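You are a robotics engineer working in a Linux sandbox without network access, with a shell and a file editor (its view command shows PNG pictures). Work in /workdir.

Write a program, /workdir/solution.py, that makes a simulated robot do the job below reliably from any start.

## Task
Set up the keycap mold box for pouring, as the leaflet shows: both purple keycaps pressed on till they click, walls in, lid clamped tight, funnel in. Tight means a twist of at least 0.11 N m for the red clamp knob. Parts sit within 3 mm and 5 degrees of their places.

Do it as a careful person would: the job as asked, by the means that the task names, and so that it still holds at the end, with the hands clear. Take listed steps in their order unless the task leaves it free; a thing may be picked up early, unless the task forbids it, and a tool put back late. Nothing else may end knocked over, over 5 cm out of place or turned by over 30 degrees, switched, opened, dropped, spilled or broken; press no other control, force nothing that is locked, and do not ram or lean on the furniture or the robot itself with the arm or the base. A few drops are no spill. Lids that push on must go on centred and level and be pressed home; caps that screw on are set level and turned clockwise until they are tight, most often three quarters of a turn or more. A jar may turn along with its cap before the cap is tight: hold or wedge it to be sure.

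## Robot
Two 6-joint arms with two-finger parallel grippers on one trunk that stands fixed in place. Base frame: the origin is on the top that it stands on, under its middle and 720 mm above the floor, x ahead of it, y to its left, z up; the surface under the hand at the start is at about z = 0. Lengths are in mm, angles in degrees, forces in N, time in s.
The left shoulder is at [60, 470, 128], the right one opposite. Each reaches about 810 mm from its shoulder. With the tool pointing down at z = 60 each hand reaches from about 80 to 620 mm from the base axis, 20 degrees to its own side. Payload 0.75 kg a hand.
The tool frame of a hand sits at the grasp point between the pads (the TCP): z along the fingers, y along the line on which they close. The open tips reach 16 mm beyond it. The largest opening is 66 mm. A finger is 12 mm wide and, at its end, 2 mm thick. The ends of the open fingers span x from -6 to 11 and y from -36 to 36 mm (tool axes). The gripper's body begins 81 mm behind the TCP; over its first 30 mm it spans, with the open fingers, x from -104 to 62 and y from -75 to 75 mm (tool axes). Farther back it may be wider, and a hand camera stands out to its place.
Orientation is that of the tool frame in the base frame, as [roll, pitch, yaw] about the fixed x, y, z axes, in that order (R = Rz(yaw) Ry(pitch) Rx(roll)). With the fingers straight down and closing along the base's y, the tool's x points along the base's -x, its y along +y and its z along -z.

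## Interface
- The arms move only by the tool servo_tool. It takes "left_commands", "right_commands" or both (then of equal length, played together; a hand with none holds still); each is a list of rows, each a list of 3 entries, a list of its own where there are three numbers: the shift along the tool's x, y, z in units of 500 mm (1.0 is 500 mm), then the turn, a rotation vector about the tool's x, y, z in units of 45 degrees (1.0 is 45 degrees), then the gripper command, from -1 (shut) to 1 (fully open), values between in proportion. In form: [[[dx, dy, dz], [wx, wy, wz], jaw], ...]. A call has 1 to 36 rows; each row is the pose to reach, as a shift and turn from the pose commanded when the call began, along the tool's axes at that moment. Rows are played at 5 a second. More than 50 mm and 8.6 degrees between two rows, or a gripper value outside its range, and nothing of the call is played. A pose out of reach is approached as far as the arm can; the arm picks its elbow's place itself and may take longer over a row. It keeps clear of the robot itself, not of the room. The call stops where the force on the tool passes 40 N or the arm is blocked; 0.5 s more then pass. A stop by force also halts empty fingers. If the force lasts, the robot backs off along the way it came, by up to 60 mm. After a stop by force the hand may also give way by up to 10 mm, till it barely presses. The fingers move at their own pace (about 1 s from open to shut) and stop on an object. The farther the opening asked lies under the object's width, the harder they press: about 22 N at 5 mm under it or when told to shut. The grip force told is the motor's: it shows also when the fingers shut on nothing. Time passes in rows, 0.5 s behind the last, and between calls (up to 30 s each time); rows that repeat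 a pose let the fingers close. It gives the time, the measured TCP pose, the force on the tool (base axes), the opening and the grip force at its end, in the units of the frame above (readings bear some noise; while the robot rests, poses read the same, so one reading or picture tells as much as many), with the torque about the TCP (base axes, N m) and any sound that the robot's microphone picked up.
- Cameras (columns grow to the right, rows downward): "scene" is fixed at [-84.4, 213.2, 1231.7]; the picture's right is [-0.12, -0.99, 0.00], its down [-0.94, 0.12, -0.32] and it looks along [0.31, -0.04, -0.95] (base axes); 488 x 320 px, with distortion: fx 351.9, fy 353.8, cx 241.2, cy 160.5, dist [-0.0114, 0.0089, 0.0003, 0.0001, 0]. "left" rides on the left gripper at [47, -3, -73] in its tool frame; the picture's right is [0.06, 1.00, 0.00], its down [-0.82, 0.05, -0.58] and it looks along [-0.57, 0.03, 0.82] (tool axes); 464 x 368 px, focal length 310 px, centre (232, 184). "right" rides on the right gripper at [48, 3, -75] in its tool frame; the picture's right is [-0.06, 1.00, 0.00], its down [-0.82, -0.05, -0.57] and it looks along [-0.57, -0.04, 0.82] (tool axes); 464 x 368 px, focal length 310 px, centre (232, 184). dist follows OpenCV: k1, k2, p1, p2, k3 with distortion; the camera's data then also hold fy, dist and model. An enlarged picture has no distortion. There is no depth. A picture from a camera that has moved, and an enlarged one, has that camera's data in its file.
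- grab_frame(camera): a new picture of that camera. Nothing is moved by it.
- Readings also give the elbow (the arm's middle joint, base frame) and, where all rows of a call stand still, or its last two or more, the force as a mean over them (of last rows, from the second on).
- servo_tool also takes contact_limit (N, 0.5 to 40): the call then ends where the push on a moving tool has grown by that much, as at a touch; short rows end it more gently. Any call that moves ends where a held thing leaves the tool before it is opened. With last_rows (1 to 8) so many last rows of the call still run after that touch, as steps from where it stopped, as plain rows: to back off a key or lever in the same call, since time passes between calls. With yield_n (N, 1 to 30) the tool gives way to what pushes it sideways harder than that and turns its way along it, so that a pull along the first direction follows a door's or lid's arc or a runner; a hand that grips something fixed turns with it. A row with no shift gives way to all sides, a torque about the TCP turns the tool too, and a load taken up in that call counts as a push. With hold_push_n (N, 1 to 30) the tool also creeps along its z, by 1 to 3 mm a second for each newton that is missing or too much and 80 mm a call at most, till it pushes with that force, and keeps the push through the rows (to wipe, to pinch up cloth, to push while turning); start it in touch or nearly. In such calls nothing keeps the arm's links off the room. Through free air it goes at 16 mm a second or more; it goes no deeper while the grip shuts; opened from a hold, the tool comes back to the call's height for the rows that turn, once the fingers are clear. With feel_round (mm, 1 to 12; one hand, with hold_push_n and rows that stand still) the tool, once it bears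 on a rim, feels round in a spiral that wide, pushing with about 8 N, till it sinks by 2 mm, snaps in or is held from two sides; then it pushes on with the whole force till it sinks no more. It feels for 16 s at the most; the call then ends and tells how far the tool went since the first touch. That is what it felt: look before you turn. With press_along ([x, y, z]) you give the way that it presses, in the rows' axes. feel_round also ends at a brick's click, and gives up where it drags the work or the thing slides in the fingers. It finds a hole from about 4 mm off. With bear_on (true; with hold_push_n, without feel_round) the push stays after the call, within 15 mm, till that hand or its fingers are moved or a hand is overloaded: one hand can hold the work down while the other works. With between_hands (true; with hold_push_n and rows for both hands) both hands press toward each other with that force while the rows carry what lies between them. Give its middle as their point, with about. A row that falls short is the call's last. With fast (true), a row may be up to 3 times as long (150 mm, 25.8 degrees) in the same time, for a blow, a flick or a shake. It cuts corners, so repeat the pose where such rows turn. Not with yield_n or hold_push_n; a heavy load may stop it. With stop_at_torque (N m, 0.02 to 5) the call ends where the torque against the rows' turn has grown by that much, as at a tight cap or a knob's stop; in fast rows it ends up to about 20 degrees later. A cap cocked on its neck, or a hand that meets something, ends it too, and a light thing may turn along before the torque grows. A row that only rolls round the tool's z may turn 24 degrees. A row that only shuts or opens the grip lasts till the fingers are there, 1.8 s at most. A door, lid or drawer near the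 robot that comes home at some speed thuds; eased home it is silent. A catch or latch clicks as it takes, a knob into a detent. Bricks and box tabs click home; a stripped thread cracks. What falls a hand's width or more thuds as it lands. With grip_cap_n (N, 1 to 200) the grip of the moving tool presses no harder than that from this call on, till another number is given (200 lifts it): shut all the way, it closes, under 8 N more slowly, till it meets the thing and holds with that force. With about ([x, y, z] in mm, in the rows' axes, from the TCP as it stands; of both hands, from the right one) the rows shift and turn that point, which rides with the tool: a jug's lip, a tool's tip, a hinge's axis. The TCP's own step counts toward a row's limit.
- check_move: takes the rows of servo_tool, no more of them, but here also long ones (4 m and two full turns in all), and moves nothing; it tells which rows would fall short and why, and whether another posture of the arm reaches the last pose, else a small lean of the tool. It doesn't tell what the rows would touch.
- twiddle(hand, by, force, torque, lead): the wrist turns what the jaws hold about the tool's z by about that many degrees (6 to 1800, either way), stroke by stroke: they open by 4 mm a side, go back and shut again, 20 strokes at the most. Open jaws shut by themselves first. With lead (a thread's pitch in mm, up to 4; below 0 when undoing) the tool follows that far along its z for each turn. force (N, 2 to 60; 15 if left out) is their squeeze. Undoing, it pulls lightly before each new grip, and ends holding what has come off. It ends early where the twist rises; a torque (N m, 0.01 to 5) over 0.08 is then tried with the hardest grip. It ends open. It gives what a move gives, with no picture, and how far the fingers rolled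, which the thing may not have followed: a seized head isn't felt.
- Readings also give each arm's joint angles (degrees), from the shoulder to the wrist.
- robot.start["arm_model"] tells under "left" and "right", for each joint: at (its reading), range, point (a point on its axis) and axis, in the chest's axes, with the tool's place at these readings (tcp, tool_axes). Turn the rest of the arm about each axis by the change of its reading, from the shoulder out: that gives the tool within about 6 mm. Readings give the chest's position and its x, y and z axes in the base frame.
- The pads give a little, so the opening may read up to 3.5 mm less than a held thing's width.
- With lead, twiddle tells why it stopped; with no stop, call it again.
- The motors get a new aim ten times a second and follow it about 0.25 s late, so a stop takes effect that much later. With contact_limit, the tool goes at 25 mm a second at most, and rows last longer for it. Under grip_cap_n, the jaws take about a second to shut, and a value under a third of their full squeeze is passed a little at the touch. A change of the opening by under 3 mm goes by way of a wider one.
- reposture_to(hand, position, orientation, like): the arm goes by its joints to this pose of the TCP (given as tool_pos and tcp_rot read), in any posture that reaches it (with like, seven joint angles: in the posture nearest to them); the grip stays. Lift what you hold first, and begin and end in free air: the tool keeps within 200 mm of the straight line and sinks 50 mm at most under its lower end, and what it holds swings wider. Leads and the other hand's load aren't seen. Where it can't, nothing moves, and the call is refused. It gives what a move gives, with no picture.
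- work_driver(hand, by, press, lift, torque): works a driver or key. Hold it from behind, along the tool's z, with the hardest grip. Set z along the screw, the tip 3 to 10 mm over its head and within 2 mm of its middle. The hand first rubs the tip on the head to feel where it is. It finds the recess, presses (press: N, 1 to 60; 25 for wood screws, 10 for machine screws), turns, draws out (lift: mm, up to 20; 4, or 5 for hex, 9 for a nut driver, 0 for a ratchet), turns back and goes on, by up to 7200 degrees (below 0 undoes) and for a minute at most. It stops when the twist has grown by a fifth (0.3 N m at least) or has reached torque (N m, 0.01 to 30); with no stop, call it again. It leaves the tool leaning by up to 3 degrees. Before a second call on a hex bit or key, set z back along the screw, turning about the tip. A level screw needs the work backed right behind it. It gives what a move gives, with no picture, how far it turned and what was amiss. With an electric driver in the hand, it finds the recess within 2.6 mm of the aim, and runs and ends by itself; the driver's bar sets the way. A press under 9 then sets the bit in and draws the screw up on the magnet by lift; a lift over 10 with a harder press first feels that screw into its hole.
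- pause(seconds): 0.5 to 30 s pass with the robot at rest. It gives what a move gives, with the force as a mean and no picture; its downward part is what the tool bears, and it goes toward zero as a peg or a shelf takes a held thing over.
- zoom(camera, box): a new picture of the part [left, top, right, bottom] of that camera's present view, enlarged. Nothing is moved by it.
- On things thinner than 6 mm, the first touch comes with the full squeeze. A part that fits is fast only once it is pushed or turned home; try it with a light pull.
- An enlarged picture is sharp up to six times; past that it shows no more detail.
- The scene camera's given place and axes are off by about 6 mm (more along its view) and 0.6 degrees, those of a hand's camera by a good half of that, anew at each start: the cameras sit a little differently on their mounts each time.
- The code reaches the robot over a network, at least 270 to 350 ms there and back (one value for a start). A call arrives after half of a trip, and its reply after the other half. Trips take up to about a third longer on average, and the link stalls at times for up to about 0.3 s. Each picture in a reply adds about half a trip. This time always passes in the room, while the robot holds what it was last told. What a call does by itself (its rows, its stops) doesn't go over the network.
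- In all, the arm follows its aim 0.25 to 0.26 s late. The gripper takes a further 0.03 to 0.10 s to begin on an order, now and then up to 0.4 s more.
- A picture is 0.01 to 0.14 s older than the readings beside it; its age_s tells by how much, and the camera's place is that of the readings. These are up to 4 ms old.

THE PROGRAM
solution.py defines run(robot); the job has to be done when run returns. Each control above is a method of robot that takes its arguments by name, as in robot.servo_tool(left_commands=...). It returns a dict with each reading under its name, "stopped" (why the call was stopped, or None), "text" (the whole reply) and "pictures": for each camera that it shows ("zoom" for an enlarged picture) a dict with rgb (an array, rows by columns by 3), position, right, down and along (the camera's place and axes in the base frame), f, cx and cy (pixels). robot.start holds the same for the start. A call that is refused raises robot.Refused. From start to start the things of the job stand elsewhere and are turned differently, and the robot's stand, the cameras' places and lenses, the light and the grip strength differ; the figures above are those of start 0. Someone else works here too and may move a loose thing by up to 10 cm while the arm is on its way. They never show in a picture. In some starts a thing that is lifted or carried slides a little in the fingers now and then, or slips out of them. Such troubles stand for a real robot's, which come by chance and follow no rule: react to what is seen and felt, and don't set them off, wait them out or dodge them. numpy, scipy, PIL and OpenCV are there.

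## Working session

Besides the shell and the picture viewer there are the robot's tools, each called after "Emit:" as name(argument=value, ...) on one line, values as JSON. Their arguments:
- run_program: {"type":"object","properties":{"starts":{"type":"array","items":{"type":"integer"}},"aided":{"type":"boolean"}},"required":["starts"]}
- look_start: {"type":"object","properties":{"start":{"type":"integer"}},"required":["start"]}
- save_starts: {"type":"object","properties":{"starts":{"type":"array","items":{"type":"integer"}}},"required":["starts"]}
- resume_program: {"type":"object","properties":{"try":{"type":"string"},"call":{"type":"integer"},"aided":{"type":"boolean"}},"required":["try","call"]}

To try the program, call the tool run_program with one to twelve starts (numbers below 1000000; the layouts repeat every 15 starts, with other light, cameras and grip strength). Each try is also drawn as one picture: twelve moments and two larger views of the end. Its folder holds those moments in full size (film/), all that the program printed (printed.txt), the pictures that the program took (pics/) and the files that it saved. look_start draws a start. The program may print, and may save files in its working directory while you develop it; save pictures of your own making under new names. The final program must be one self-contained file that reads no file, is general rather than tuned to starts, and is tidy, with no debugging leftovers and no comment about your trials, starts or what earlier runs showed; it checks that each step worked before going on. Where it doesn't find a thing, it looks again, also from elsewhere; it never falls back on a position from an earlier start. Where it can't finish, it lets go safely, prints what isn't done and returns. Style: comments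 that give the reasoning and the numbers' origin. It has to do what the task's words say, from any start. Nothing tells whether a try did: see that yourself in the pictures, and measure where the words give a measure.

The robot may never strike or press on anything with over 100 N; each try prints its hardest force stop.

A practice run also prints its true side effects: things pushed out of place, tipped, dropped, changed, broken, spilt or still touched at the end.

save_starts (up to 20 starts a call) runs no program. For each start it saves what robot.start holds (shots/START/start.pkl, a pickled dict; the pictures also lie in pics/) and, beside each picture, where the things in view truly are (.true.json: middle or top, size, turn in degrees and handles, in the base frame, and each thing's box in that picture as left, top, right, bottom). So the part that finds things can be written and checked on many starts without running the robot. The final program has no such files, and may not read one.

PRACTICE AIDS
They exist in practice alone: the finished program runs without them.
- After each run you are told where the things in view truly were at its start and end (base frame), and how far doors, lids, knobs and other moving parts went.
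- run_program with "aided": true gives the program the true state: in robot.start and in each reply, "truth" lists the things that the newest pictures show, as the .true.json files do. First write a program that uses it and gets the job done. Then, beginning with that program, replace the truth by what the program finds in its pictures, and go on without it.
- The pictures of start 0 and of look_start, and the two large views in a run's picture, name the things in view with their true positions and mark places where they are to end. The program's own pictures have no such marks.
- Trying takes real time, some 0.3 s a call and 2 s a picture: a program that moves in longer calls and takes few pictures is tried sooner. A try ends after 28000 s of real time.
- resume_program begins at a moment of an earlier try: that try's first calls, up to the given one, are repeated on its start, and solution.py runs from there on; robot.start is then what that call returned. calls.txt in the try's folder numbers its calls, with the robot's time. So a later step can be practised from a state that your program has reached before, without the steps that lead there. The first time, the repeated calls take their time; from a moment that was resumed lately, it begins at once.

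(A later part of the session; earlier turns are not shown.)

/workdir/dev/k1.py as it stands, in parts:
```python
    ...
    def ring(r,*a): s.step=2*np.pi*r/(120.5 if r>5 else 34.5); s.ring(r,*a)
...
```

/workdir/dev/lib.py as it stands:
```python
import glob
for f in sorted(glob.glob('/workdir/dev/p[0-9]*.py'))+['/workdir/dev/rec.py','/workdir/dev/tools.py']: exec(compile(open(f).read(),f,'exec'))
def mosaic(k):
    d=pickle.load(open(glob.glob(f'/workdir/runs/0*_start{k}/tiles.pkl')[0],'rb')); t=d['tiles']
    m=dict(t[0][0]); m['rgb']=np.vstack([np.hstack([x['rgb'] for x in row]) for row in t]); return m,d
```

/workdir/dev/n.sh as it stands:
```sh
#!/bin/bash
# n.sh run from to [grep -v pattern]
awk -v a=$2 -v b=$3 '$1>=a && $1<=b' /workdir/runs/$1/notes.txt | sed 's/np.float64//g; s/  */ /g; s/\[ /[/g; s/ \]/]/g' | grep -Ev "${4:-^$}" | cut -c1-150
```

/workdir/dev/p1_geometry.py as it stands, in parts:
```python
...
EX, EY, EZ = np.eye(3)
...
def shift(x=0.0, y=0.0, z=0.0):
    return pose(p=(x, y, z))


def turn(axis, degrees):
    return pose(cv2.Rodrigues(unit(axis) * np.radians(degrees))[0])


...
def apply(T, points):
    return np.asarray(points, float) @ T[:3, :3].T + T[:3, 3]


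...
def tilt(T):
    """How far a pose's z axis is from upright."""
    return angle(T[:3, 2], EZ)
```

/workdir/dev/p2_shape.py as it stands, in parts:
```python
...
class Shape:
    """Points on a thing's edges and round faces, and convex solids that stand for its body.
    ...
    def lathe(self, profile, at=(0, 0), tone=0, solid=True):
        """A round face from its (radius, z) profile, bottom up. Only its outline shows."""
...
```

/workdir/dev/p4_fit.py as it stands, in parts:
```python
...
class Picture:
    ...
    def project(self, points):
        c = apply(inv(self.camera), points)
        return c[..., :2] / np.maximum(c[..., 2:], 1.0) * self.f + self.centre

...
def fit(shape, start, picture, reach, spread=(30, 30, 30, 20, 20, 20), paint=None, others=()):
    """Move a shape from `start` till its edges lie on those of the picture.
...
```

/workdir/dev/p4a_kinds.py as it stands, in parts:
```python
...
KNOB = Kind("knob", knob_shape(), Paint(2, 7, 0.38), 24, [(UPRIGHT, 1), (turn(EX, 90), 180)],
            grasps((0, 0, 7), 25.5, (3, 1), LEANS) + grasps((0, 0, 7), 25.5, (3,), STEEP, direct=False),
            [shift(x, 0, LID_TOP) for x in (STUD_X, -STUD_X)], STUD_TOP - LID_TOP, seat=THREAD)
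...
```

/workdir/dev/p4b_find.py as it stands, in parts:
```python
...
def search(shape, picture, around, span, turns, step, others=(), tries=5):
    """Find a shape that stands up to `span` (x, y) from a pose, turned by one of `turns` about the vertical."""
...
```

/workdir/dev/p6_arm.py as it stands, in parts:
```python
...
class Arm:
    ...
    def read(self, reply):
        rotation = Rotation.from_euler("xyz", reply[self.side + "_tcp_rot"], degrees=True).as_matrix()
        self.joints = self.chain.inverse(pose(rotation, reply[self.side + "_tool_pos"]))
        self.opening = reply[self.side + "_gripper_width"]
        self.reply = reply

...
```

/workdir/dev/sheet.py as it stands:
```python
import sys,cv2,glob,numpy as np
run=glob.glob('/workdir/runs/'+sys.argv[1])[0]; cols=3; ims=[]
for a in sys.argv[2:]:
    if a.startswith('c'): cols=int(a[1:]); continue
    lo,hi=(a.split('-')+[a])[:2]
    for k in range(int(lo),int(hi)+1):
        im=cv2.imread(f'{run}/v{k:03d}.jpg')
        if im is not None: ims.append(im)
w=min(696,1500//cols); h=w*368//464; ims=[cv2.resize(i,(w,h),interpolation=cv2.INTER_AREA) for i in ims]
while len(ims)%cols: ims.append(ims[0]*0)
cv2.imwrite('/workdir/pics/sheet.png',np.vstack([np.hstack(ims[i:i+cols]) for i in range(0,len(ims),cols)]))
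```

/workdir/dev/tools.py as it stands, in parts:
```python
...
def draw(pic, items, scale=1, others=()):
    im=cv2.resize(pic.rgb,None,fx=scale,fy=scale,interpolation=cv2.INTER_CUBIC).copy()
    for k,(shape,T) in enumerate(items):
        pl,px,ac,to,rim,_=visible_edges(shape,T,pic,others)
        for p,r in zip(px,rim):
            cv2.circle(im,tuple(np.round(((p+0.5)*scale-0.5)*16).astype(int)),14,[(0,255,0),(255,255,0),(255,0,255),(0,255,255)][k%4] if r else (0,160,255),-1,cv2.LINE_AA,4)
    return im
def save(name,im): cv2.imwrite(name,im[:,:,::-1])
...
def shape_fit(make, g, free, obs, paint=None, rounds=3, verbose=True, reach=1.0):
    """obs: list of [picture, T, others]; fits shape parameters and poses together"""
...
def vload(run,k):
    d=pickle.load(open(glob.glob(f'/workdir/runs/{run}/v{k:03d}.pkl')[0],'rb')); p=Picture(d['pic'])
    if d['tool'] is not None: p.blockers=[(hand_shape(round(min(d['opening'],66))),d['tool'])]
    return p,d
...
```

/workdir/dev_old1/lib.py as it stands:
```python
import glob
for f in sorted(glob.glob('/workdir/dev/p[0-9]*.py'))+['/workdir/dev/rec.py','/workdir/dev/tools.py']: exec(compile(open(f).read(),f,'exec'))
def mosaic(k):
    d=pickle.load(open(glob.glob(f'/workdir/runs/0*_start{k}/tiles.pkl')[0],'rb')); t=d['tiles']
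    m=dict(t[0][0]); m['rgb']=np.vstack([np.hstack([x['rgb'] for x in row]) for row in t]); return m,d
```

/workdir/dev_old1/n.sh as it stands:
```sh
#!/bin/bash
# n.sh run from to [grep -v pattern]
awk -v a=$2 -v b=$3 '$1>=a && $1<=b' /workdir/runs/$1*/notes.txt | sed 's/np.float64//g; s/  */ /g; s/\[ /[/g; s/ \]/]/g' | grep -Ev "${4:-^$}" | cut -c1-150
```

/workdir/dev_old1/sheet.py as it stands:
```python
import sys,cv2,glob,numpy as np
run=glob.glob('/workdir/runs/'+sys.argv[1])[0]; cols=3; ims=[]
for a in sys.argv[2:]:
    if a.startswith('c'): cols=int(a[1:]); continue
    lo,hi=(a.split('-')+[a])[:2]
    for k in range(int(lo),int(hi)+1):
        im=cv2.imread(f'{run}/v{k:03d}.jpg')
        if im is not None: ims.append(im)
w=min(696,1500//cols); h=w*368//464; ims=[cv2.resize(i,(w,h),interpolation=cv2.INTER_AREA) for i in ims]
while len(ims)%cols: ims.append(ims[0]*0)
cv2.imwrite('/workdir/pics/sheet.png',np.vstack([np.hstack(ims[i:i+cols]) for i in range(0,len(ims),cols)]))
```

View /workdir/pics/sheet.png

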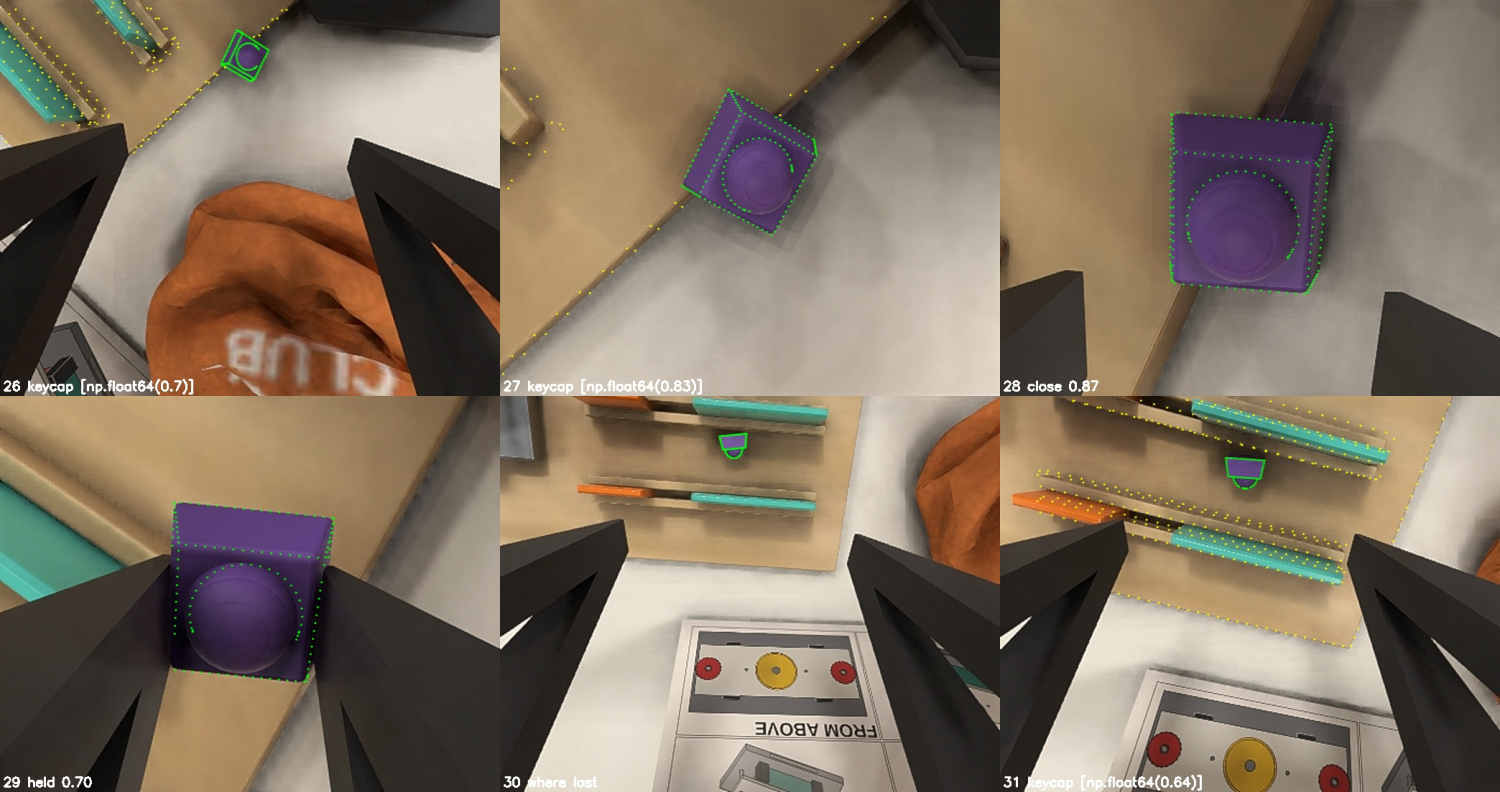

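```bash
cd /workdir && ls runs | tr '\n' ' '; cat > dev/t21.py <<'E'
import re,glob,numpy as np
for f in sorted(glob.glob('/workdir/runs/0(18|20)*/notes.txt')+glob.glob('/workdir/runs/018*/notes.txt')+glob.glob('/workdir/runs/020*/notes.txt')):
    L=open(f).read().replace('np.float64','').split('\n'); kind=None
    for i,l in enumerate(L):
        if '=====' in l: kind=l.split('===== ')[1]
        if 'slid?' in l:
            a=float(L[i-1].split()[3]); b=float(l.split()[2])
            if b>max(a+0.08,0.5):
                t=[x for x in L[i:i+4] if 'TRUE rel' in x]
                d=np.array(re.findall(r'\[(.*?)\]',l)[0].split(),float)
                tt=re.search(r'tilt (\d+) base .*? (\d+) est',t[0]).groups() if t else ''
                print(f.split('/')[-2][:13],l.split()[0],kind,a,b,d[[0,2,4]].round(1),tt)
E
python3 dev/t21.py; echo; grep -h -A0 " down .* True" runs/018*/notes.txt | wc -l; python3 - <<'E'
import re,glob
for f in sorted(glob.glob('/workdir/runs/018*/notes.txt')+glob.glob('/workdir/runs/020*/notes.txt')):
    L=open(f).read().replace('np.float64','').split('\n'); kind=None; out=[]
    for l in L:
        if '=====' in l:
            kind=l.split('===== ')[1]
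            if kind=='knob': out.append('|')
        if kind=='knob' and ' down ' in l:
            m=re.findall(r'\[(.*?)\]',l); out.append(m[0].split()[1]+'@'+m[1].split(',')[2].strip())
    print(f.split('/')[-2],' '.join(out))
E
```

```text
002_start1 003_start0 004_start1 005_start1 006_start1 007_start0 007_start12 007_start15 008_start1 008_start2 009_start1 009_start4 010_start1 010_start13 010_start2 011_start0 011_start1 011_start2 011_start3 011_start4 011_start5 011_start6 011_start7 012_start1 012_start8 013_start1 014_start1 015_start1 015_start2 015_start4 016_start1 016_start2 016_start4 017_start0 017_start1 017_start10 017_start11 017_start12 017_start14 017_start2 017_start3 017_start5 017_start6 017_start7 017_start8 018_start1 018_start11 018_start12 018_start13 018_start14 018_start2 018_start4 018_start5 018_start6 018_start7 018_start8 018_start9 019_start1 020_start0 020_start1 020_start14 020_start5 018_start11 104 keycap 0.72 0.81 [-0.  -1.1  2. ] ('1', '3')
018_start11 418 knob 0.84 0.92 [-0.8  1.5  0.3] ('3', '3')
018_start11 476 knob 0.81 0.9 [-1.2  1.4 -0.5] ('2', '3')
018_start11 741 funnel 0.5 0.76 [ 0.7 -2.1  0.4] ('2', '3')
018_start11 761 funnel 0.53 0.77 [ 1.2 -0.2  3. ] ('5', '3')
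018_start12 436 knob 0.85 0.94 [-2.1  1.2  0.1] ('1', '1')
018_start13 102 keycap 0.72 0.82 [ 0.6 -1.9  2.1] ('1', '6')
018_start13 356 knob 0.75 0.94 [-3.1  3.4 -0.8] ('1', '6')
018_start14 242 short wall 0.66 0.94 [-0.3  3.5 -0.2] ('1', '0')
018_start14 365 knob 0.6 0.87 [-2.2  3.5 -1.4] ('0', '0')
018_start14 415 knob 0.73 0.82 [ -4.   -4.1 -34.7] ('0', '0')
018_start14 423 knob 0.76 0.87 [ 3.   5.3 34.8] ('35', '0')
018_start2 388 knob 0.82 0.91 [-1.   2.3 -0.2] ('1', '0')
018_start2 422 knob 0.72 0.83 [-2.   2.2 -2.7] ('1', '0')
018_start4 147 long wall 0.82 0.9 [-0.3  1.7 -0.3] ('0', '0')
018_start4 203 long wall 0.71 0.88 [-0.5  2.2 -0.1] ('1', '0')
018_start4 377 knob 0.82 0.94 [-2.2  2.3 -2. ] ('1', '0')
018_start7 65 keycap 0.75 0.84 [ 0.1 -0.1  1.8] ('1', '1')
018_start7 67 keycap 0.83 0.95 [ 0.  -0.5 -4.5] ('2', '1')
018_start7 383 knob 0.85 0.96 [-1.4  2.2 -0.2] ('0', '1')
018_start7 425 knob 0.84 0.96 [-1.6  2.  -0.9] ('1', '1')
018_start8 152 long wall 0.66 0.87 [1.  2.8 2.2] ('0', '3')
018_start9 105 keycap 0.78 0.87 [ 0.4 -0.7 -4.4] ('5', '0')
018_start9 392 knob 0.71 0.84 [-1.6  2.6 -0.8] ('0', '0')
020_start0 291 short wall 0.74 0.83 [ 3.8 -1.9 24.9] ('0', '0')
020_start0 297 short wall 0.82 0.95 [ -3.6   3.8 -13.9] ('25', '0')
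020_start0 343 short wall 0.52 0.8 [  0.1   2.6 -10.7] ('10', '0')
020_start0 374 short wall 0.37 0.9 [10.7 -3.8 24.6] ('25', '0')
020_start0 386 short wall 0.69 0.91 [ 4.6 -3.4 11.3] ('0', '0')
020_start0 407 short wall 0.48 0.89 [-8.5  3.1 -9.2] ('30', '0')
020_start0 433 short wall 0.66 0.93 [-0.6  4.5 -0.7] ('0', '0')
020_start0 435 short wall 0.48 0.74 [-0.2  4.1 -0.2] ('0', '0')
020_start0 523 knob 0.72 0.94 [-2.1  3.2 -0.2] ('0', '0')
020_start0 559 knob 0.41 0.64 [-3.9  6.6 20.9] ('31', '0')
020_start0 638 knob 0.72 0.96 [-1.7  4.3 -1.7] ('180', '0')
020_start0 649 knob 0.83 0.92 [ 3.6  1.3 19.1] ('178', '0')
020_start1 95 keycap 0.09 0.93 [0.3 8.2 2.4] ('1', '0')
020_start1 125 long wall 0.69 0.85 [ 0.   2.6 -0.2] ('1', '0')
020_start1 182 long wall 0.68 0.87 [-6.5  6.1  1.1] ('6', '0')
020_start1 225 long wall 0.7 0.82 [ 0.8 -2.4  0.9] ('12', '111')
020_start14 455 knob 0.54 0.81 [-1.8  3.3 -1.3] ('1', '0')
020_start5 121 keycap 0.71 0.79 [ 0.1 -0.9 -5.2] ('12', '6')
020_start5 133 keycap 0.73 0.83 [ 0.1  1.6 14.9] ('11', '6')
020_start5 139 keycap 0.82 0.9 [ -0.5  -1.1 -17.6] ('19', '6')
020_start5 309 short wall 0.75 0.92 [1.3 3.4 3. ] ('6', '6')

289
018_start1 
018_start11 | 10.14@3.7 7.77@4.2 5.87@4.8 3.96@21.6 | 9.96@4.5 9.3@6.0 5.43@3.5 3.35@14.1
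018_start12 | 9.54@4.2 9.44@4.5 8.39@9.7 8.21@8.8 6.47@12.2 | 9.91@6.5 9.79@7.4 9.67@11.7 3.94@1.7 3.72@11.5
018_start13 | 9.74@3.7 8.34@5.6 5.16@3.4 2.45@13.2 2.@21.1 | 9.73@5.6 6.86@3.1 4.77@4.6 4.64@14.2
018_start14 | 9.92@3.7 8.02@4.5 5.22@5.1 3.02@15.7 1.47@16.7 | 9.43@3.7 8.92@7.0 5.37@3.5 3.55@15.5
018_start2 | 9.77@2.9 7.17@3.4 5.17@4.3 3.17@15.8 | 9.62@5.2 9.53@3.1 7.35@3.4 3.26@10.7
018_start4 | 10.38@4.0 9.03@6.4 6.03@3.1 4.34@14.6 | 11.42@5.9 10.71@4.9 8.@4.5 5.3@12.6
018_start5 
018_start6 | 10.35@4.3 8.36@4.1 6.18@4.7 4.61@27.4 | 11.25@8.5 11.16@15.5 11.17@11.1 11.24@9.3 11.17@14.3 11.46@11.5 10.6@4.0 8.16@3.8 5.31@6.6 5.13@17.1
018_start7 | 9.88@3.1 8.13@4.9 6.82@4.1 3.52@8.6 | 10.18@3.6 9.08@8.6 7.79@6.7 2.62@10.1 2.52@15.9
018_start8 | 9.59@4.9 8.17@6.0 5.44@4.8 2.73@17.2 2.6@23.4 | 10.86@4.2 9.3@4.1 7.36@3.9 5.55@7.6
018_start9 | 11.72@8.4 11.52@12.9 5.76@1.4 5.76@5.7 5.58@15.8 | 9.5@3.2 8.6@6.9 6.@3.9 3.71@14.2
020_start0 | 9.88@4.1 8.96@8.4 7.24@7.5 2.74@9.0 2.23@14.6 | 9.98@4.0 9.69@6.3 9.34@12.3 1.7@3.7 0.61@8.0 -0.27@11.4
020_start1 
020_start14 | 10.55@4.2 9.43@4.4 8.2@7.6 3.41@-4.2 2.88@16.2 2.01@17.2 | 9.69@3.5 7.01@3.1 5.6@3.5 4.58@14.5
020_start5 | 10.12@3.9 9.46@7.0 6.89@4.6 4.01@21.6 | 9.3@3.4 8.98@9.6 8.98@13.6 8.87@12.5
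```

```bash
cd /workdir && python3 - <<'E'
import pickle,glob,re
for f in sorted(glob.glob('/workdir/runs/01[1-7]*/log.pkl')):
    try: L=pickle.load(open(f,'rb'))
    except Exception as e: continue
    ev=[(l['n'],str(l['r'].get('stopped'))[:70]) for l in L if 'left the tool' in str(l['r'].get('stopped'))]
    print(f.split('/')[-2],len(L),ev if ev else '',end='; ')
E
echo; grep -B12 "left the tool" runs/017*/notes.txt | grep -E "=====|grip|in hand|slid|STOP|down" | sed 's/runs.//; s/.notes.txt//' | cut -c1-130 | head -40; dev/n.sh 020_start1 86 102 "v0|free|lev|lean"; dev/n.sh 020_start0 635 641 "XX"; python3 dev/sheet.py 020_start0 136-139 141 142 c3
```

```text
011_start0 11 ; 011_start1 68 ; 011_start2 11 ; 011_start3 11 ; 011_start4 11 ; 011_start5 11 ; 011_start6 11 ; 011_start7 11 ; 014_start1 241 ; 016_start1 571 ; 016_start2 648 ; 016_start4 595 ; 017_start0 314 ; 017_start1 693 ; 017_start10 966 ; 017_start11 315 ; 017_start12 142 ; 017_start14 80 ; 017_start2 726 ; 017_start3 719 ; 017_start5 349 [(165, 'stopped in row 5 (left hand): the held thing left the tool; the comman')]; 017_start6 65 ; 017_start7 658 ; 017_start8 71 ; 
017_start5-160   down -3 0.0 9.09 [0.69 6.24] [-2.0, 8.0, 27.2]
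017_start5-161   down -6 0.0 11.88 [0.31 5.99] [-1.6, 9.5, 30.4]
017_start5-162   down -9 0.0 14.57 [0.64 5.66] [-2.2, 14.4, 36.5]
017_start5-163 STOP stopped in row 3 (left hand): the force on the tool passed its limit at 44 N (the readings are from after the 
017_start5:165 STOP stopped in row 5 (left hand): the held thing left the tool; the commanded pose is now the measured one
89 at [-0.98 0.62 0.1 -0.07 0.05 -0.23]
90 grip 15.6 33.6 [-0.78 0.52 0.29 -0.07 0.05 -0.23]
93 in hand 0.81 255 [0.29 -0.04 0.55 -0.49 0.03 0.43] opening 15.6
93 slid? 0.84 253 [0.11 0.01 0.91 -0.75 -0.1 0.41]
93 TRUE rel [209.39 -88.72 68.] yaw 48.0 tilt 1 base [243.0, 150.0, 40.0] 82.0 0 est rel [209.82 -86.47 69.53]
95 in hand 0.09 116 [0.17 -0.01 0.06 -0. -0.01 0.06] opening 9.7
95 slid? 0.93 150 [0.27 0.05 8.21 -0.1 2.37 0.63]
95 TRUE rel [-15.55 2.86 86.] yaw 90.0 tilt 1 base [243.0, 150.0, 40.0] 82.0 0 est rel [-15.52 2.64 86.81]
101 in hand 0.84 140 [-0.07 0.21 0.06 -0.03 0.01 0.19] opening 9.6
101 slid? 0.9 151 [-0.72 0.21 1.72 -0.04 0.59 0.11]
101 TRUE rel [-15.27 0.88 32.] yaw 90.0 tilt 4 base [243.0, 150.0, 40.0] 82.0 0 est rel [-14.55 0.53 34.15]
101 lined up [0.59 7.17]
102 HEARD snap
102 down -3 0.0 True [0.79 0.61] [-1.2, 2.3, 17.2]
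102 TRUE rel [-15.13 -0.11 26.] yaw 90.0 tilt 0 base [243.0, 150.0, 40.0] 82.0 0 est rel [-15.22 -0.74 26.48]
635 grip 23.9 22.4 [0.34 -0.11 0.18 0.23 -0.13 0.09]
638 in hand 0.72 211 [0.77 0.03 0.46 -0.01 -0.11 -0.04] opening 23.9
638 slid? 0.96 212 [-1.73 0.06 4.31 0.02 -1.7 0.04]
638 v149 held 0.96
638 TRUE rel [366.9 86.82 7.] yaw -120.0 tilt 180 base [189.0, 38.0, 40.0] 104.0 0 est rel [366.44 90.66 -0.08]
639 TROUBLE the left arm didn't get where it was sent
```

View /workdir/pics/sheet.png

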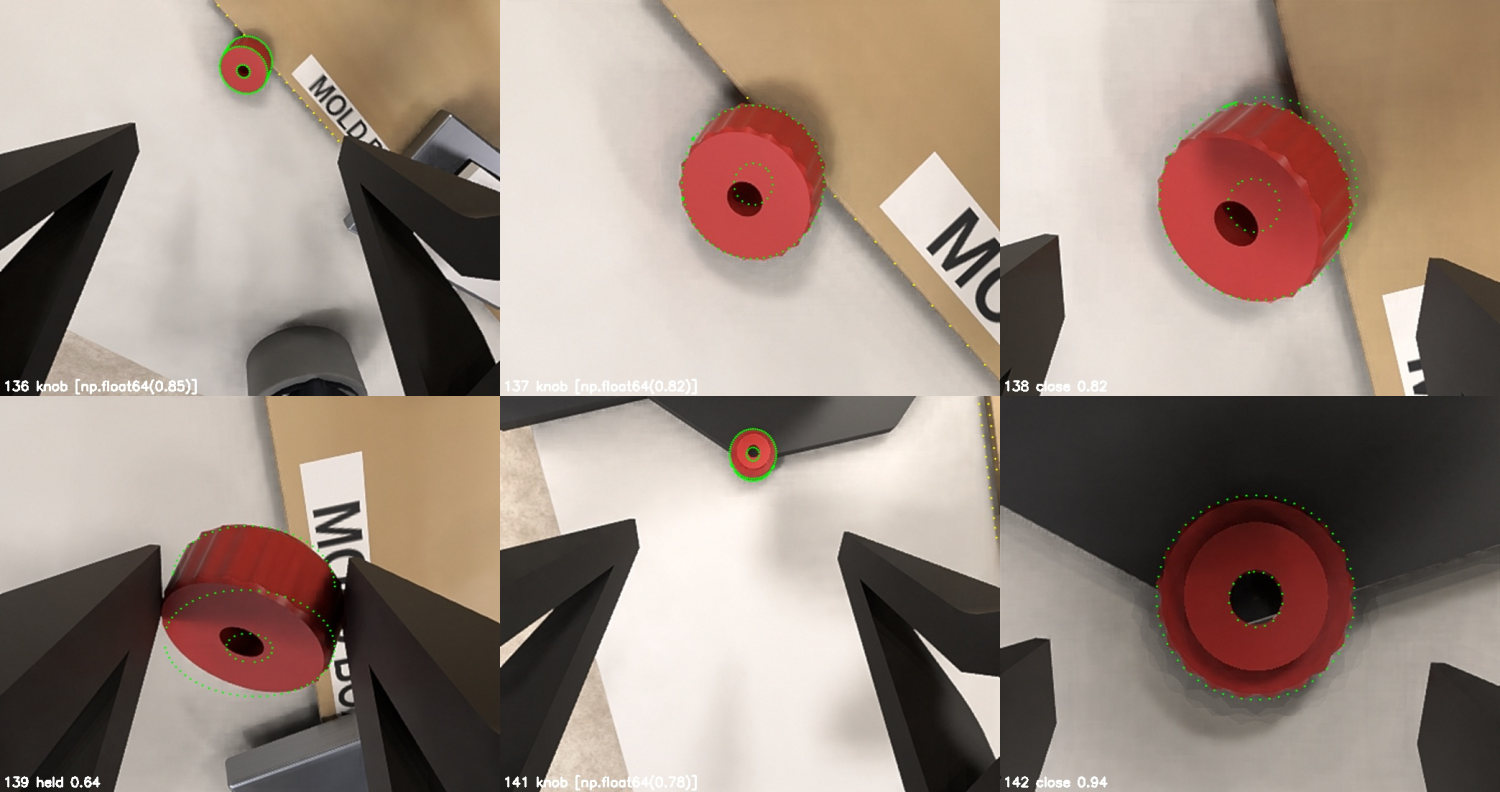

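```bash
cd /workdir/dev && cat tools.py | head -50; cat p2_shape.py
```

```text
import pickle, json, glob, os, sys
def draw(pic, items, scale=1, others=()):
    im=cv2.resize(pic.rgb,None,fx=scale,fy=scale,interpolation=cv2.INTER_CUBIC).copy()
    for k,(shape,T) in enumerate(items):
        pl,px,ac,to,rim,_=visible_edges(shape,T,pic,others)
        for p,r in zip(px,rim):
            cv2.circle(im,tuple(np.round(((p+0.5)*scale-0.5)*16).astype(int)),14,[(0,255,0),(255,255,0),(255,0,255),(0,255,255)][k%4] if r else (0,160,255),-1,cv2.LINE_AA,4)
    return im
def save(name,im): cv2.imwrite(name,im[:,:,::-1])
def loadpic(path):
    d=json.load(open(path+'.json')); d['rgb']=cv2.imread(path+'.png')[:,:,::-1].copy(); return d
def shape_fit(make, g, free, obs, paint=None, rounds=3, verbose=True, reach=1.0):
    """obs: list of [picture, T, others]; fits shape parameters and poses together"""
    g=dict(g)
    for it in range(rounds):
        sh=make(**g); rows=[]; rhs=[]; n=len(obs); scores=[]
        for k,o in enumerate(obs):
            pic=o[0]; others=o[2]; spread=o[4]
            f=fit(sh,o[1],pic,reach,np.minimum(spread,[3,3,.3,1,1,3]) if spread[2]<1 else spread,paint=paint,others=others); o[1]=T=f.pose; scores.append(round(f.score,2))
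            E=visible_edges(sh,T,pic,others,paint is not None); pl,px,ac,to,rim,_=E
            pr=max(3,0.6*reach*pic.scale(T[:3,3]))
            off,me=edge_candidates(pic,E,pr,paint)
            b=me*np.exp(-.5*(off/(0.5*pr))**2); j=b.argmax(1); w=b[np.arange(len(j)),j]*np.where(rim,1,.3); d=off[np.arange(len(j)),j]; d[w<1e-3]=0
            J=np.zeros((len(pl),6*n+len(free)))
            for a in range(6):
                s=np.zeros(6); s[a]=1e-3 if a<3 else 1e-5
                J[:,6*k+a]=np.sum((pic.project(apply(nudge(T,s),pl))-px)*ac,1)/s[a]
            from scipy.spatial import cKDTree
            eye=apply(inv(T),pic.eye)
            for a,name in enumerate(free):
                g2=dict(g); g2[name]+=0.01
                p2,t2=make(**g2).outline(eye)[:2]; dist,idx=cKDTree(p2).query(pl)
                J[:,6*n+a]=np.where(dist<0.05,np.sum((pic.project(apply(T,p2[idx]))-px)*ac,1)/0.01,0)
            rows.append(J*np.sqrt(w)[:,None]); rhs.append(d*np.sqrt(w))
        J=np.vstack(rows); r=np.concatenate(rhs); W=np.concatenate([4/np.r_[o[4][:3],np.radians(o[4][3:])]**2 for o in obs]+[[1.0]*len(free)]); H=J.T@J+np.diag(W); x=np.linalg.solve(H,J.T@r+W*np.concatenate([difference(o[3],o[1]) for o in obs]+[[0]*len(free)]))
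        for k,o in enumerate(obs): o[1]=nudge(o[1],x[6*k:6*k+6])
        for a,name in enumerate(free): g[name]+=x[6*n+a]
        if verbose: print(scores,'rms',round(float(np.std(r-J@x)),2),{k:round(float(g[k]),2) for k in free})
    sd=np.sqrt(np.diag(np.linalg.inv(H)))[6*n:]
    if verbose: print('sd',dict(zip(free,sd.round(2).tolist())))
    return g
def vload(run,k):
    d=pickle.load(open(glob.glob(f'/workdir/runs/{run}/v{k:03d}.pkl')[0],'rb')); p=Picture(d['pic'])
    if d['tool'] is not None: p.blockers=[(hand_shape(round(min(d['opening'],66))),d['tool'])]
    return p,d
def hsv(c):
    r,g,b=np.moveaxis(np.asarray(c,np.float32),-1,0); hi=np.maximum(np.maximum(r,g),b); lo=np.minimum(np.minimum(r,g),b)
    return np.degrees(np.arctan2(3**.5*(g-b),2*r-g-b))%360,(hi-lo)/(hi+10),hi
def note(*a): pass
def show(*a): pass
# ======================================================================================
# Shapes: the edges that a picture of a thing shows, and the solids that hide them
# ======================================================================================


def rectangle(half_x, half_y, z, at=(0, 0)):
    return [(at[0] + sx * half_x, at[1] + sy * half_y, z) for sx, sy in ((1, -1), (1, 1), (-1, 1), (-1, -1))]


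class Shape:
    """Points on a thing's edges and round faces, and convex solids that stand for its body.

    An edge point is a row: place, tangent, the normals of its two faces, bevel radius, tone.
    The tone tells whether the thing is brighter (1) or darker (-1) than what lies round it.
    """

    def __init__(self, step=1.5, least=2, rough=0.2):
        self.step, self.least = step, least     # the points' spacing, and how many a short edge should have
        self.rough = rough                  # how far the real thing's edges may be from these
        self.edges = np.zeros((0, 14))
        self.rounds = np.zeros((0, 7))      # axis x, axis y, radius, z, normal (out, up), tone
        self.solids = []                    # planes n.x <= d, as rows (n, d)
        self.hulls = []                     # the corners of each solid

    def edge(self, a, b, n1, n2, bevel=0.0, tone=0):
        a, b = np.array(a, float), np.array(b, float)
        count = max(2, min(self.least, int(4 * norm(b - a))), int(round(norm(b - a) / self.step)))
        along = (np.arange(count)[:, None] + 0.5) / count
        rest = np.tile(np.r_[unit(b - a), unit(n1), unit(n2), bevel, tone], (count, 1))
        self.edges = np.vstack([self.edges, np.c_[a + along * (b - a), rest]])

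    def solid(self, points):
        hull = ConvexHull(points)
        planes = np.unique(hull.equations.round(6), axis=0)
        self.solids.append(planes * [1, 1, 1, -1])
        self.hulls.append(np.asarray(points, float)[hull.vertices])

    @property
    def corners(self):
        return np.vstack(self.hulls)

    def block(self, low, high):
        self.solid(np.array(list(itertools.product(*zip(low, high))), float))

    def prism(self, *outlines, bevel=0.0, tone=0, convex=True):
        """A body through outlines, from its foot up. They run anticlockwise seen from above."""
        rings = np.array(outlines, float)
        sides = unit(np.cross(np.roll(rings[:-1], -1, 1) - rings[:-1], np.diff(rings, axis=0)))
        faces = np.concatenate([0 * rings[:1] - EZ, sides, 0 * rings[:1] + EZ])
        for level, i in np.ndindex(rings.shape[:2]):
            j = (i + 1) % rings.shape[1]
            self.edge(rings[level, i], rings[level, j], faces[level, i], faces[level + 1, i], bevel, tone)
            if level and np.cross(faces[level, i], faces[level, j])[2] > 0:     # an outer corner
                self.edge(rings[level - 1, j], rings[level, j], faces[level, i], faces[level, j], bevel, tone)
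        if convex:
            self.solid(rings.reshape(-1, 3))

    def box(self, half_x, half_y, z0, z1, at=(0, 0), bevel=0.0, tone=0):
        self.prism(*(rectangle(half_x - bevel, half_y - bevel, z, at) for z in (z0 + bevel, z1 - bevel)),
                   bevel=bevel, tone=tone)

    def ring(self, radius, z, n1, n2, at=(0, 0), tone=0):
        """A circular edge; its faces' normals are given as (outward, upward)."""
        count = max(10, int(2 * np.pi * radius / self.step))
        a = 2 * np.pi * (np.arange(count) + 0.5) / count
        out = np.c_[np.cos(a), np.sin(a), 0 * a]
        rows = np.c_[out * radius + [at[0], at[1], z], np.cross(EZ, out),
                     unit(out * n1[0] + EZ * n1[1]), unit(out * n2[0] + EZ * n2[1]),
                     0 * a, 0 * a + tone]
        self.edges = np.vstack([self.edges, rows])

    def lathe(self, profile, at=(0, 0), tone=0, solid=True):
        """A round face from its (radius, z) profile, bottom up. Only its outline shows."""
        profile = np.array(profile, float)
        for a, b in zip(profile, profile[1:]):
            count = max(1, int(round(norm(b - a) / self.step)))
            normal = unit([b[1] - a[1], a[0] - b[0]])
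            rows = [np.r_[at, a + (b - a) * (k + 0.5) / count, normal, tone] for k in range(count)]
            self.rounds = np.vstack([self.rounds, rows])
        if solid:
            around = np.radians(np.arange(0, 360, 30))
            self.solid(np.array([(at[0] + r * np.cos(t), at[1] + r * np.sin(t), z)
                                 for r, z in profile for t in around]))

    def add(self, other, T):
        """Take in another shape, which stands upright at pose T."""
        edges, rounds = other.edges.copy(), other.rounds.copy()
        edges[:, :12] = (edges[:, :12].reshape(-1, 3) @ T[:3, :3].T).reshape(-1, 12)
        edges[:, :3] += T[:3, 3]
        rounds[:, :2] = rounds[:, :2] @ T[:2, :2].T + T[:2, 3]
        rounds[:, 3] += T[2, 3]
        self.edges, self.rounds = np.vstack([self.edges, edges]), np.vstack([self.rounds, rounds])
        for planes in other.solids:
            normals = planes[:, :3] @ T[:3, :3].T
            self.solids.append(np.c_[normals, planes[:, 3] + normals @ T[:3, 3]])
        self.hulls += [apply(T, hull) for hull in other.hulls]

    def gaps(self, points):
        """About how far each point is from the solids; below zero inside."""
        return np.min([(points @ planes[:, :3].T - planes[:, 3]).max(1) for planes in self.solids], axis=0)

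    def distance(self, points, far=40.0):
        """About how far the nearest of the points is from the solids, up to `far`."""
        corners = self.corners
        points = points[np.all((points > corners.min(0) - far) & (points < corners.max(0) + far), axis=1)]
        return min(far, self.gaps(points).min()) if len(points) else far

    def outline(self, eye):
        """Edge points that face an eye: place, tangent, outward way, tone, whether on the outline,
        and whether their face is seen at a grazing angle."""
        e = self.edges
        view = unit(eye - e[:, :3])
        f1, f2 = np.sum(e[:, 6:9] * view, 1), np.sum(e[:, 9:12] * view, 1)
        keep = (np.maximum(f1, f2) > 0.02) & (np.abs(np.sum(e[:, 3:6] * view, 1)) < 0.97)
        e, view, rim = e[keep], view[keep], (np.minimum(f1, f2) <= 0.02)[keep]
        grazed = np.maximum(f1, f2)[keep] < 0.45
        middle = unit(e[:, 6:9] + e[:, 9:12])
        out = unit(np.cross(e[:, 3:6], view))
        out *= np.where(np.sum(out * middle, 1) < 0, -1, 1)[:, None]
        places = e[:, :3] + e[:, 12:13] * np.where(rim[:, None], out, middle)
        parts = [(places, e[:, 3:6], out, e[:, 13] * rim, rim, grazed)]

        # A round face's outline lies where its normal is square to the line of sight.
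        r = self.rounds
        to_eye = eye[:2] - r[:, :2]
        cosine = ((r[:, 4] * r[:, 2] + r[:, 5] * (r[:, 3] - eye[2]))
                  / (r[:, 4] * np.linalg.norm(to_eye, axis=1) + 1e-9))
        keep = np.abs(cosine) < 0.995
        r, to_eye, cosine = r[keep], to_eye[keep], cosine[keep]
        for sign in (1, -1):
            a = np.arctan2(to_eye[:, 1], to_eye[:, 0]) + sign * np.arccos(cosine)
            radial = np.c_[np.cos(a), np.sin(a), 0 * a]
            places = np.c_[r[:, :2], r[:, 3]] + radial * r[:, 2:3]
            out = radial * r[:, 4:5] + EZ * r[:, 5:6]
            parts.append((places, unit(np.cross(out, eye - places)), out, r[:, 6], r[:, 2] > 0, r[:, 2] > 0))
        return [np.concatenate(column) for column in zip(*parts)]

    def hides(self, points, eye, margin=-0.1):
        """Which points lie behind or inside a solid (grown by margin), seen from eye."""
        hidden = np.zeros(len(points), bool)
        rays = eye - points
        for planes in self.solids:
            room = planes[:, 3] + margin - points @ planes[:, :3].T
            rate = rays @ planes[:, :3].T
            cut = room / np.where(np.abs(rate) < 1e-9, 1e-9, rate)
            enter = np.where(rate < -1e-9, cut, 0).max(1)
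            leave = np.where(rate >= -1e-9, cut, 1).min(1)
            hidden |= np.maximum(enter, 0) < np.minimum(leave, 1)
        return hidden
```

```bash
cd /workdir/dev && cat > t22.py <<'E'
exec(open('/workdir/dev/lib.py').read())
def make(R=12.65,zb=3.5,rc=8.7,rh=3.4,H=14.0,Rt=12.5):
    s=Shape(0.6,rough=0.5)
    s.lathe([(rc,0),(rc,zb)]); s.lathe([(R,zb),(R,H)])
    s.ring(rc,0,(1,0),(0,-1)); s.ring(R,zb,(1,0),(0,-1)); s.ring(Rt,H,(1,0),(0,1))
    s.ring(rh,H,(0,1),(-1,0)); s.ring(rh,0,(0,-1),(-1,0))
    return s
obs=[]
for run,k,flip in (('020_start5',133,0),('020_start5',131,0),('020_start0',142,1),('020_start0',144,1),('020_start5',99,0),('020_start0',148,1)):
    p,d=vload(run,k); T=d['items'][0]
    if flip: T=T@shift(z=14)@turn(EX,180)
    T=fit(make(),T,p,2.5,(2,2,2,8,8,8),KNOB.paint).pose
    obs.append([p,T,(),T,(4,4,1.5,8,8,8)])
g=shape_fit(make,dict(R=12.65,zb=3.5,rc=8.7,rh=3.4,H=14.,Rt=12.5),['R','zb','rc','rh','H','Rt'],obs,KNOB.paint,5)
ims=[]
for o in obs:
    c=o[0].project(apply(o[1],(0,0,7))); im=draw(o[0],[(make(**g),o[1])],2); x,y=np.clip((2*c).astype(int),250,(928-250,736-250)); ims.append(im[y-250:y+250,x-250:x+250]); print(tilt(o[1]),apply(o[1],(0,0,7)))
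save('/workdir/pics/sheet.png',np.vstack([np.hstack(ims[:3]),np.hstack(ims[3:])]))
E
python3 t22.py
```

```text
[0.99, 1.0, 0.88, 0.91, 0.99, 0.92] rms 0.78 {'R': 12.71, 'zb': 3.46, 'rc': 9.06, 'rh': 3.36, 'H': 13.89, 'Rt': 12.45}
[0.99, 1.0, 1.0, 1.0, 0.98, 0.98] rms 0.77 {'R': 12.57, 'zb': 3.47, 'rc': 9.07, 'rh': 3.31, 'H': 13.79, 'Rt': 12.24}
[1.0, 1.0, 0.99, 0.98, 0.98, 0.98] rms 0.77 {'R': 12.56, 'zb': 3.52, 'rc': 9.06, 'rh': 3.31, 'H': 13.81, 'Rt': 12.2}
[0.99, 1.0, 0.98, 0.98, 0.98, 0.98] rms 0.76 {'R': 12.56, 'zb': 3.54, 'rc': 9.06, 'rh': 3.31, 'H': 13.81, 'Rt': 12.18}
[0.99, 1.0, 0.99, 0.98, 0.99, 0.97] rms 0.76 {'R': 12.57, 'zb': 3.57, 'rc': 9.07, 'rh': 3.31, 'H': 13.81, 'Rt': 12.16}
sd {'R': 0.02, 'zb': 0.04, 'rc': 0.04, 'rh': 0.03, 'H': 0.05, 'Rt': 0.03}
89.8675682663289 [137.86  -5.4   12.59]
89.93177146965476 [136.43  -4.28  12.42]
178.62064805120616 [ 19.92 370.15   6.58]
178.92520978615684 [ 15.25 372.36   7.15]
3.1228607899502316 [251.32 263.25  16.77]
178.01782076721915 [ 14.91 372.51   7.54]
```

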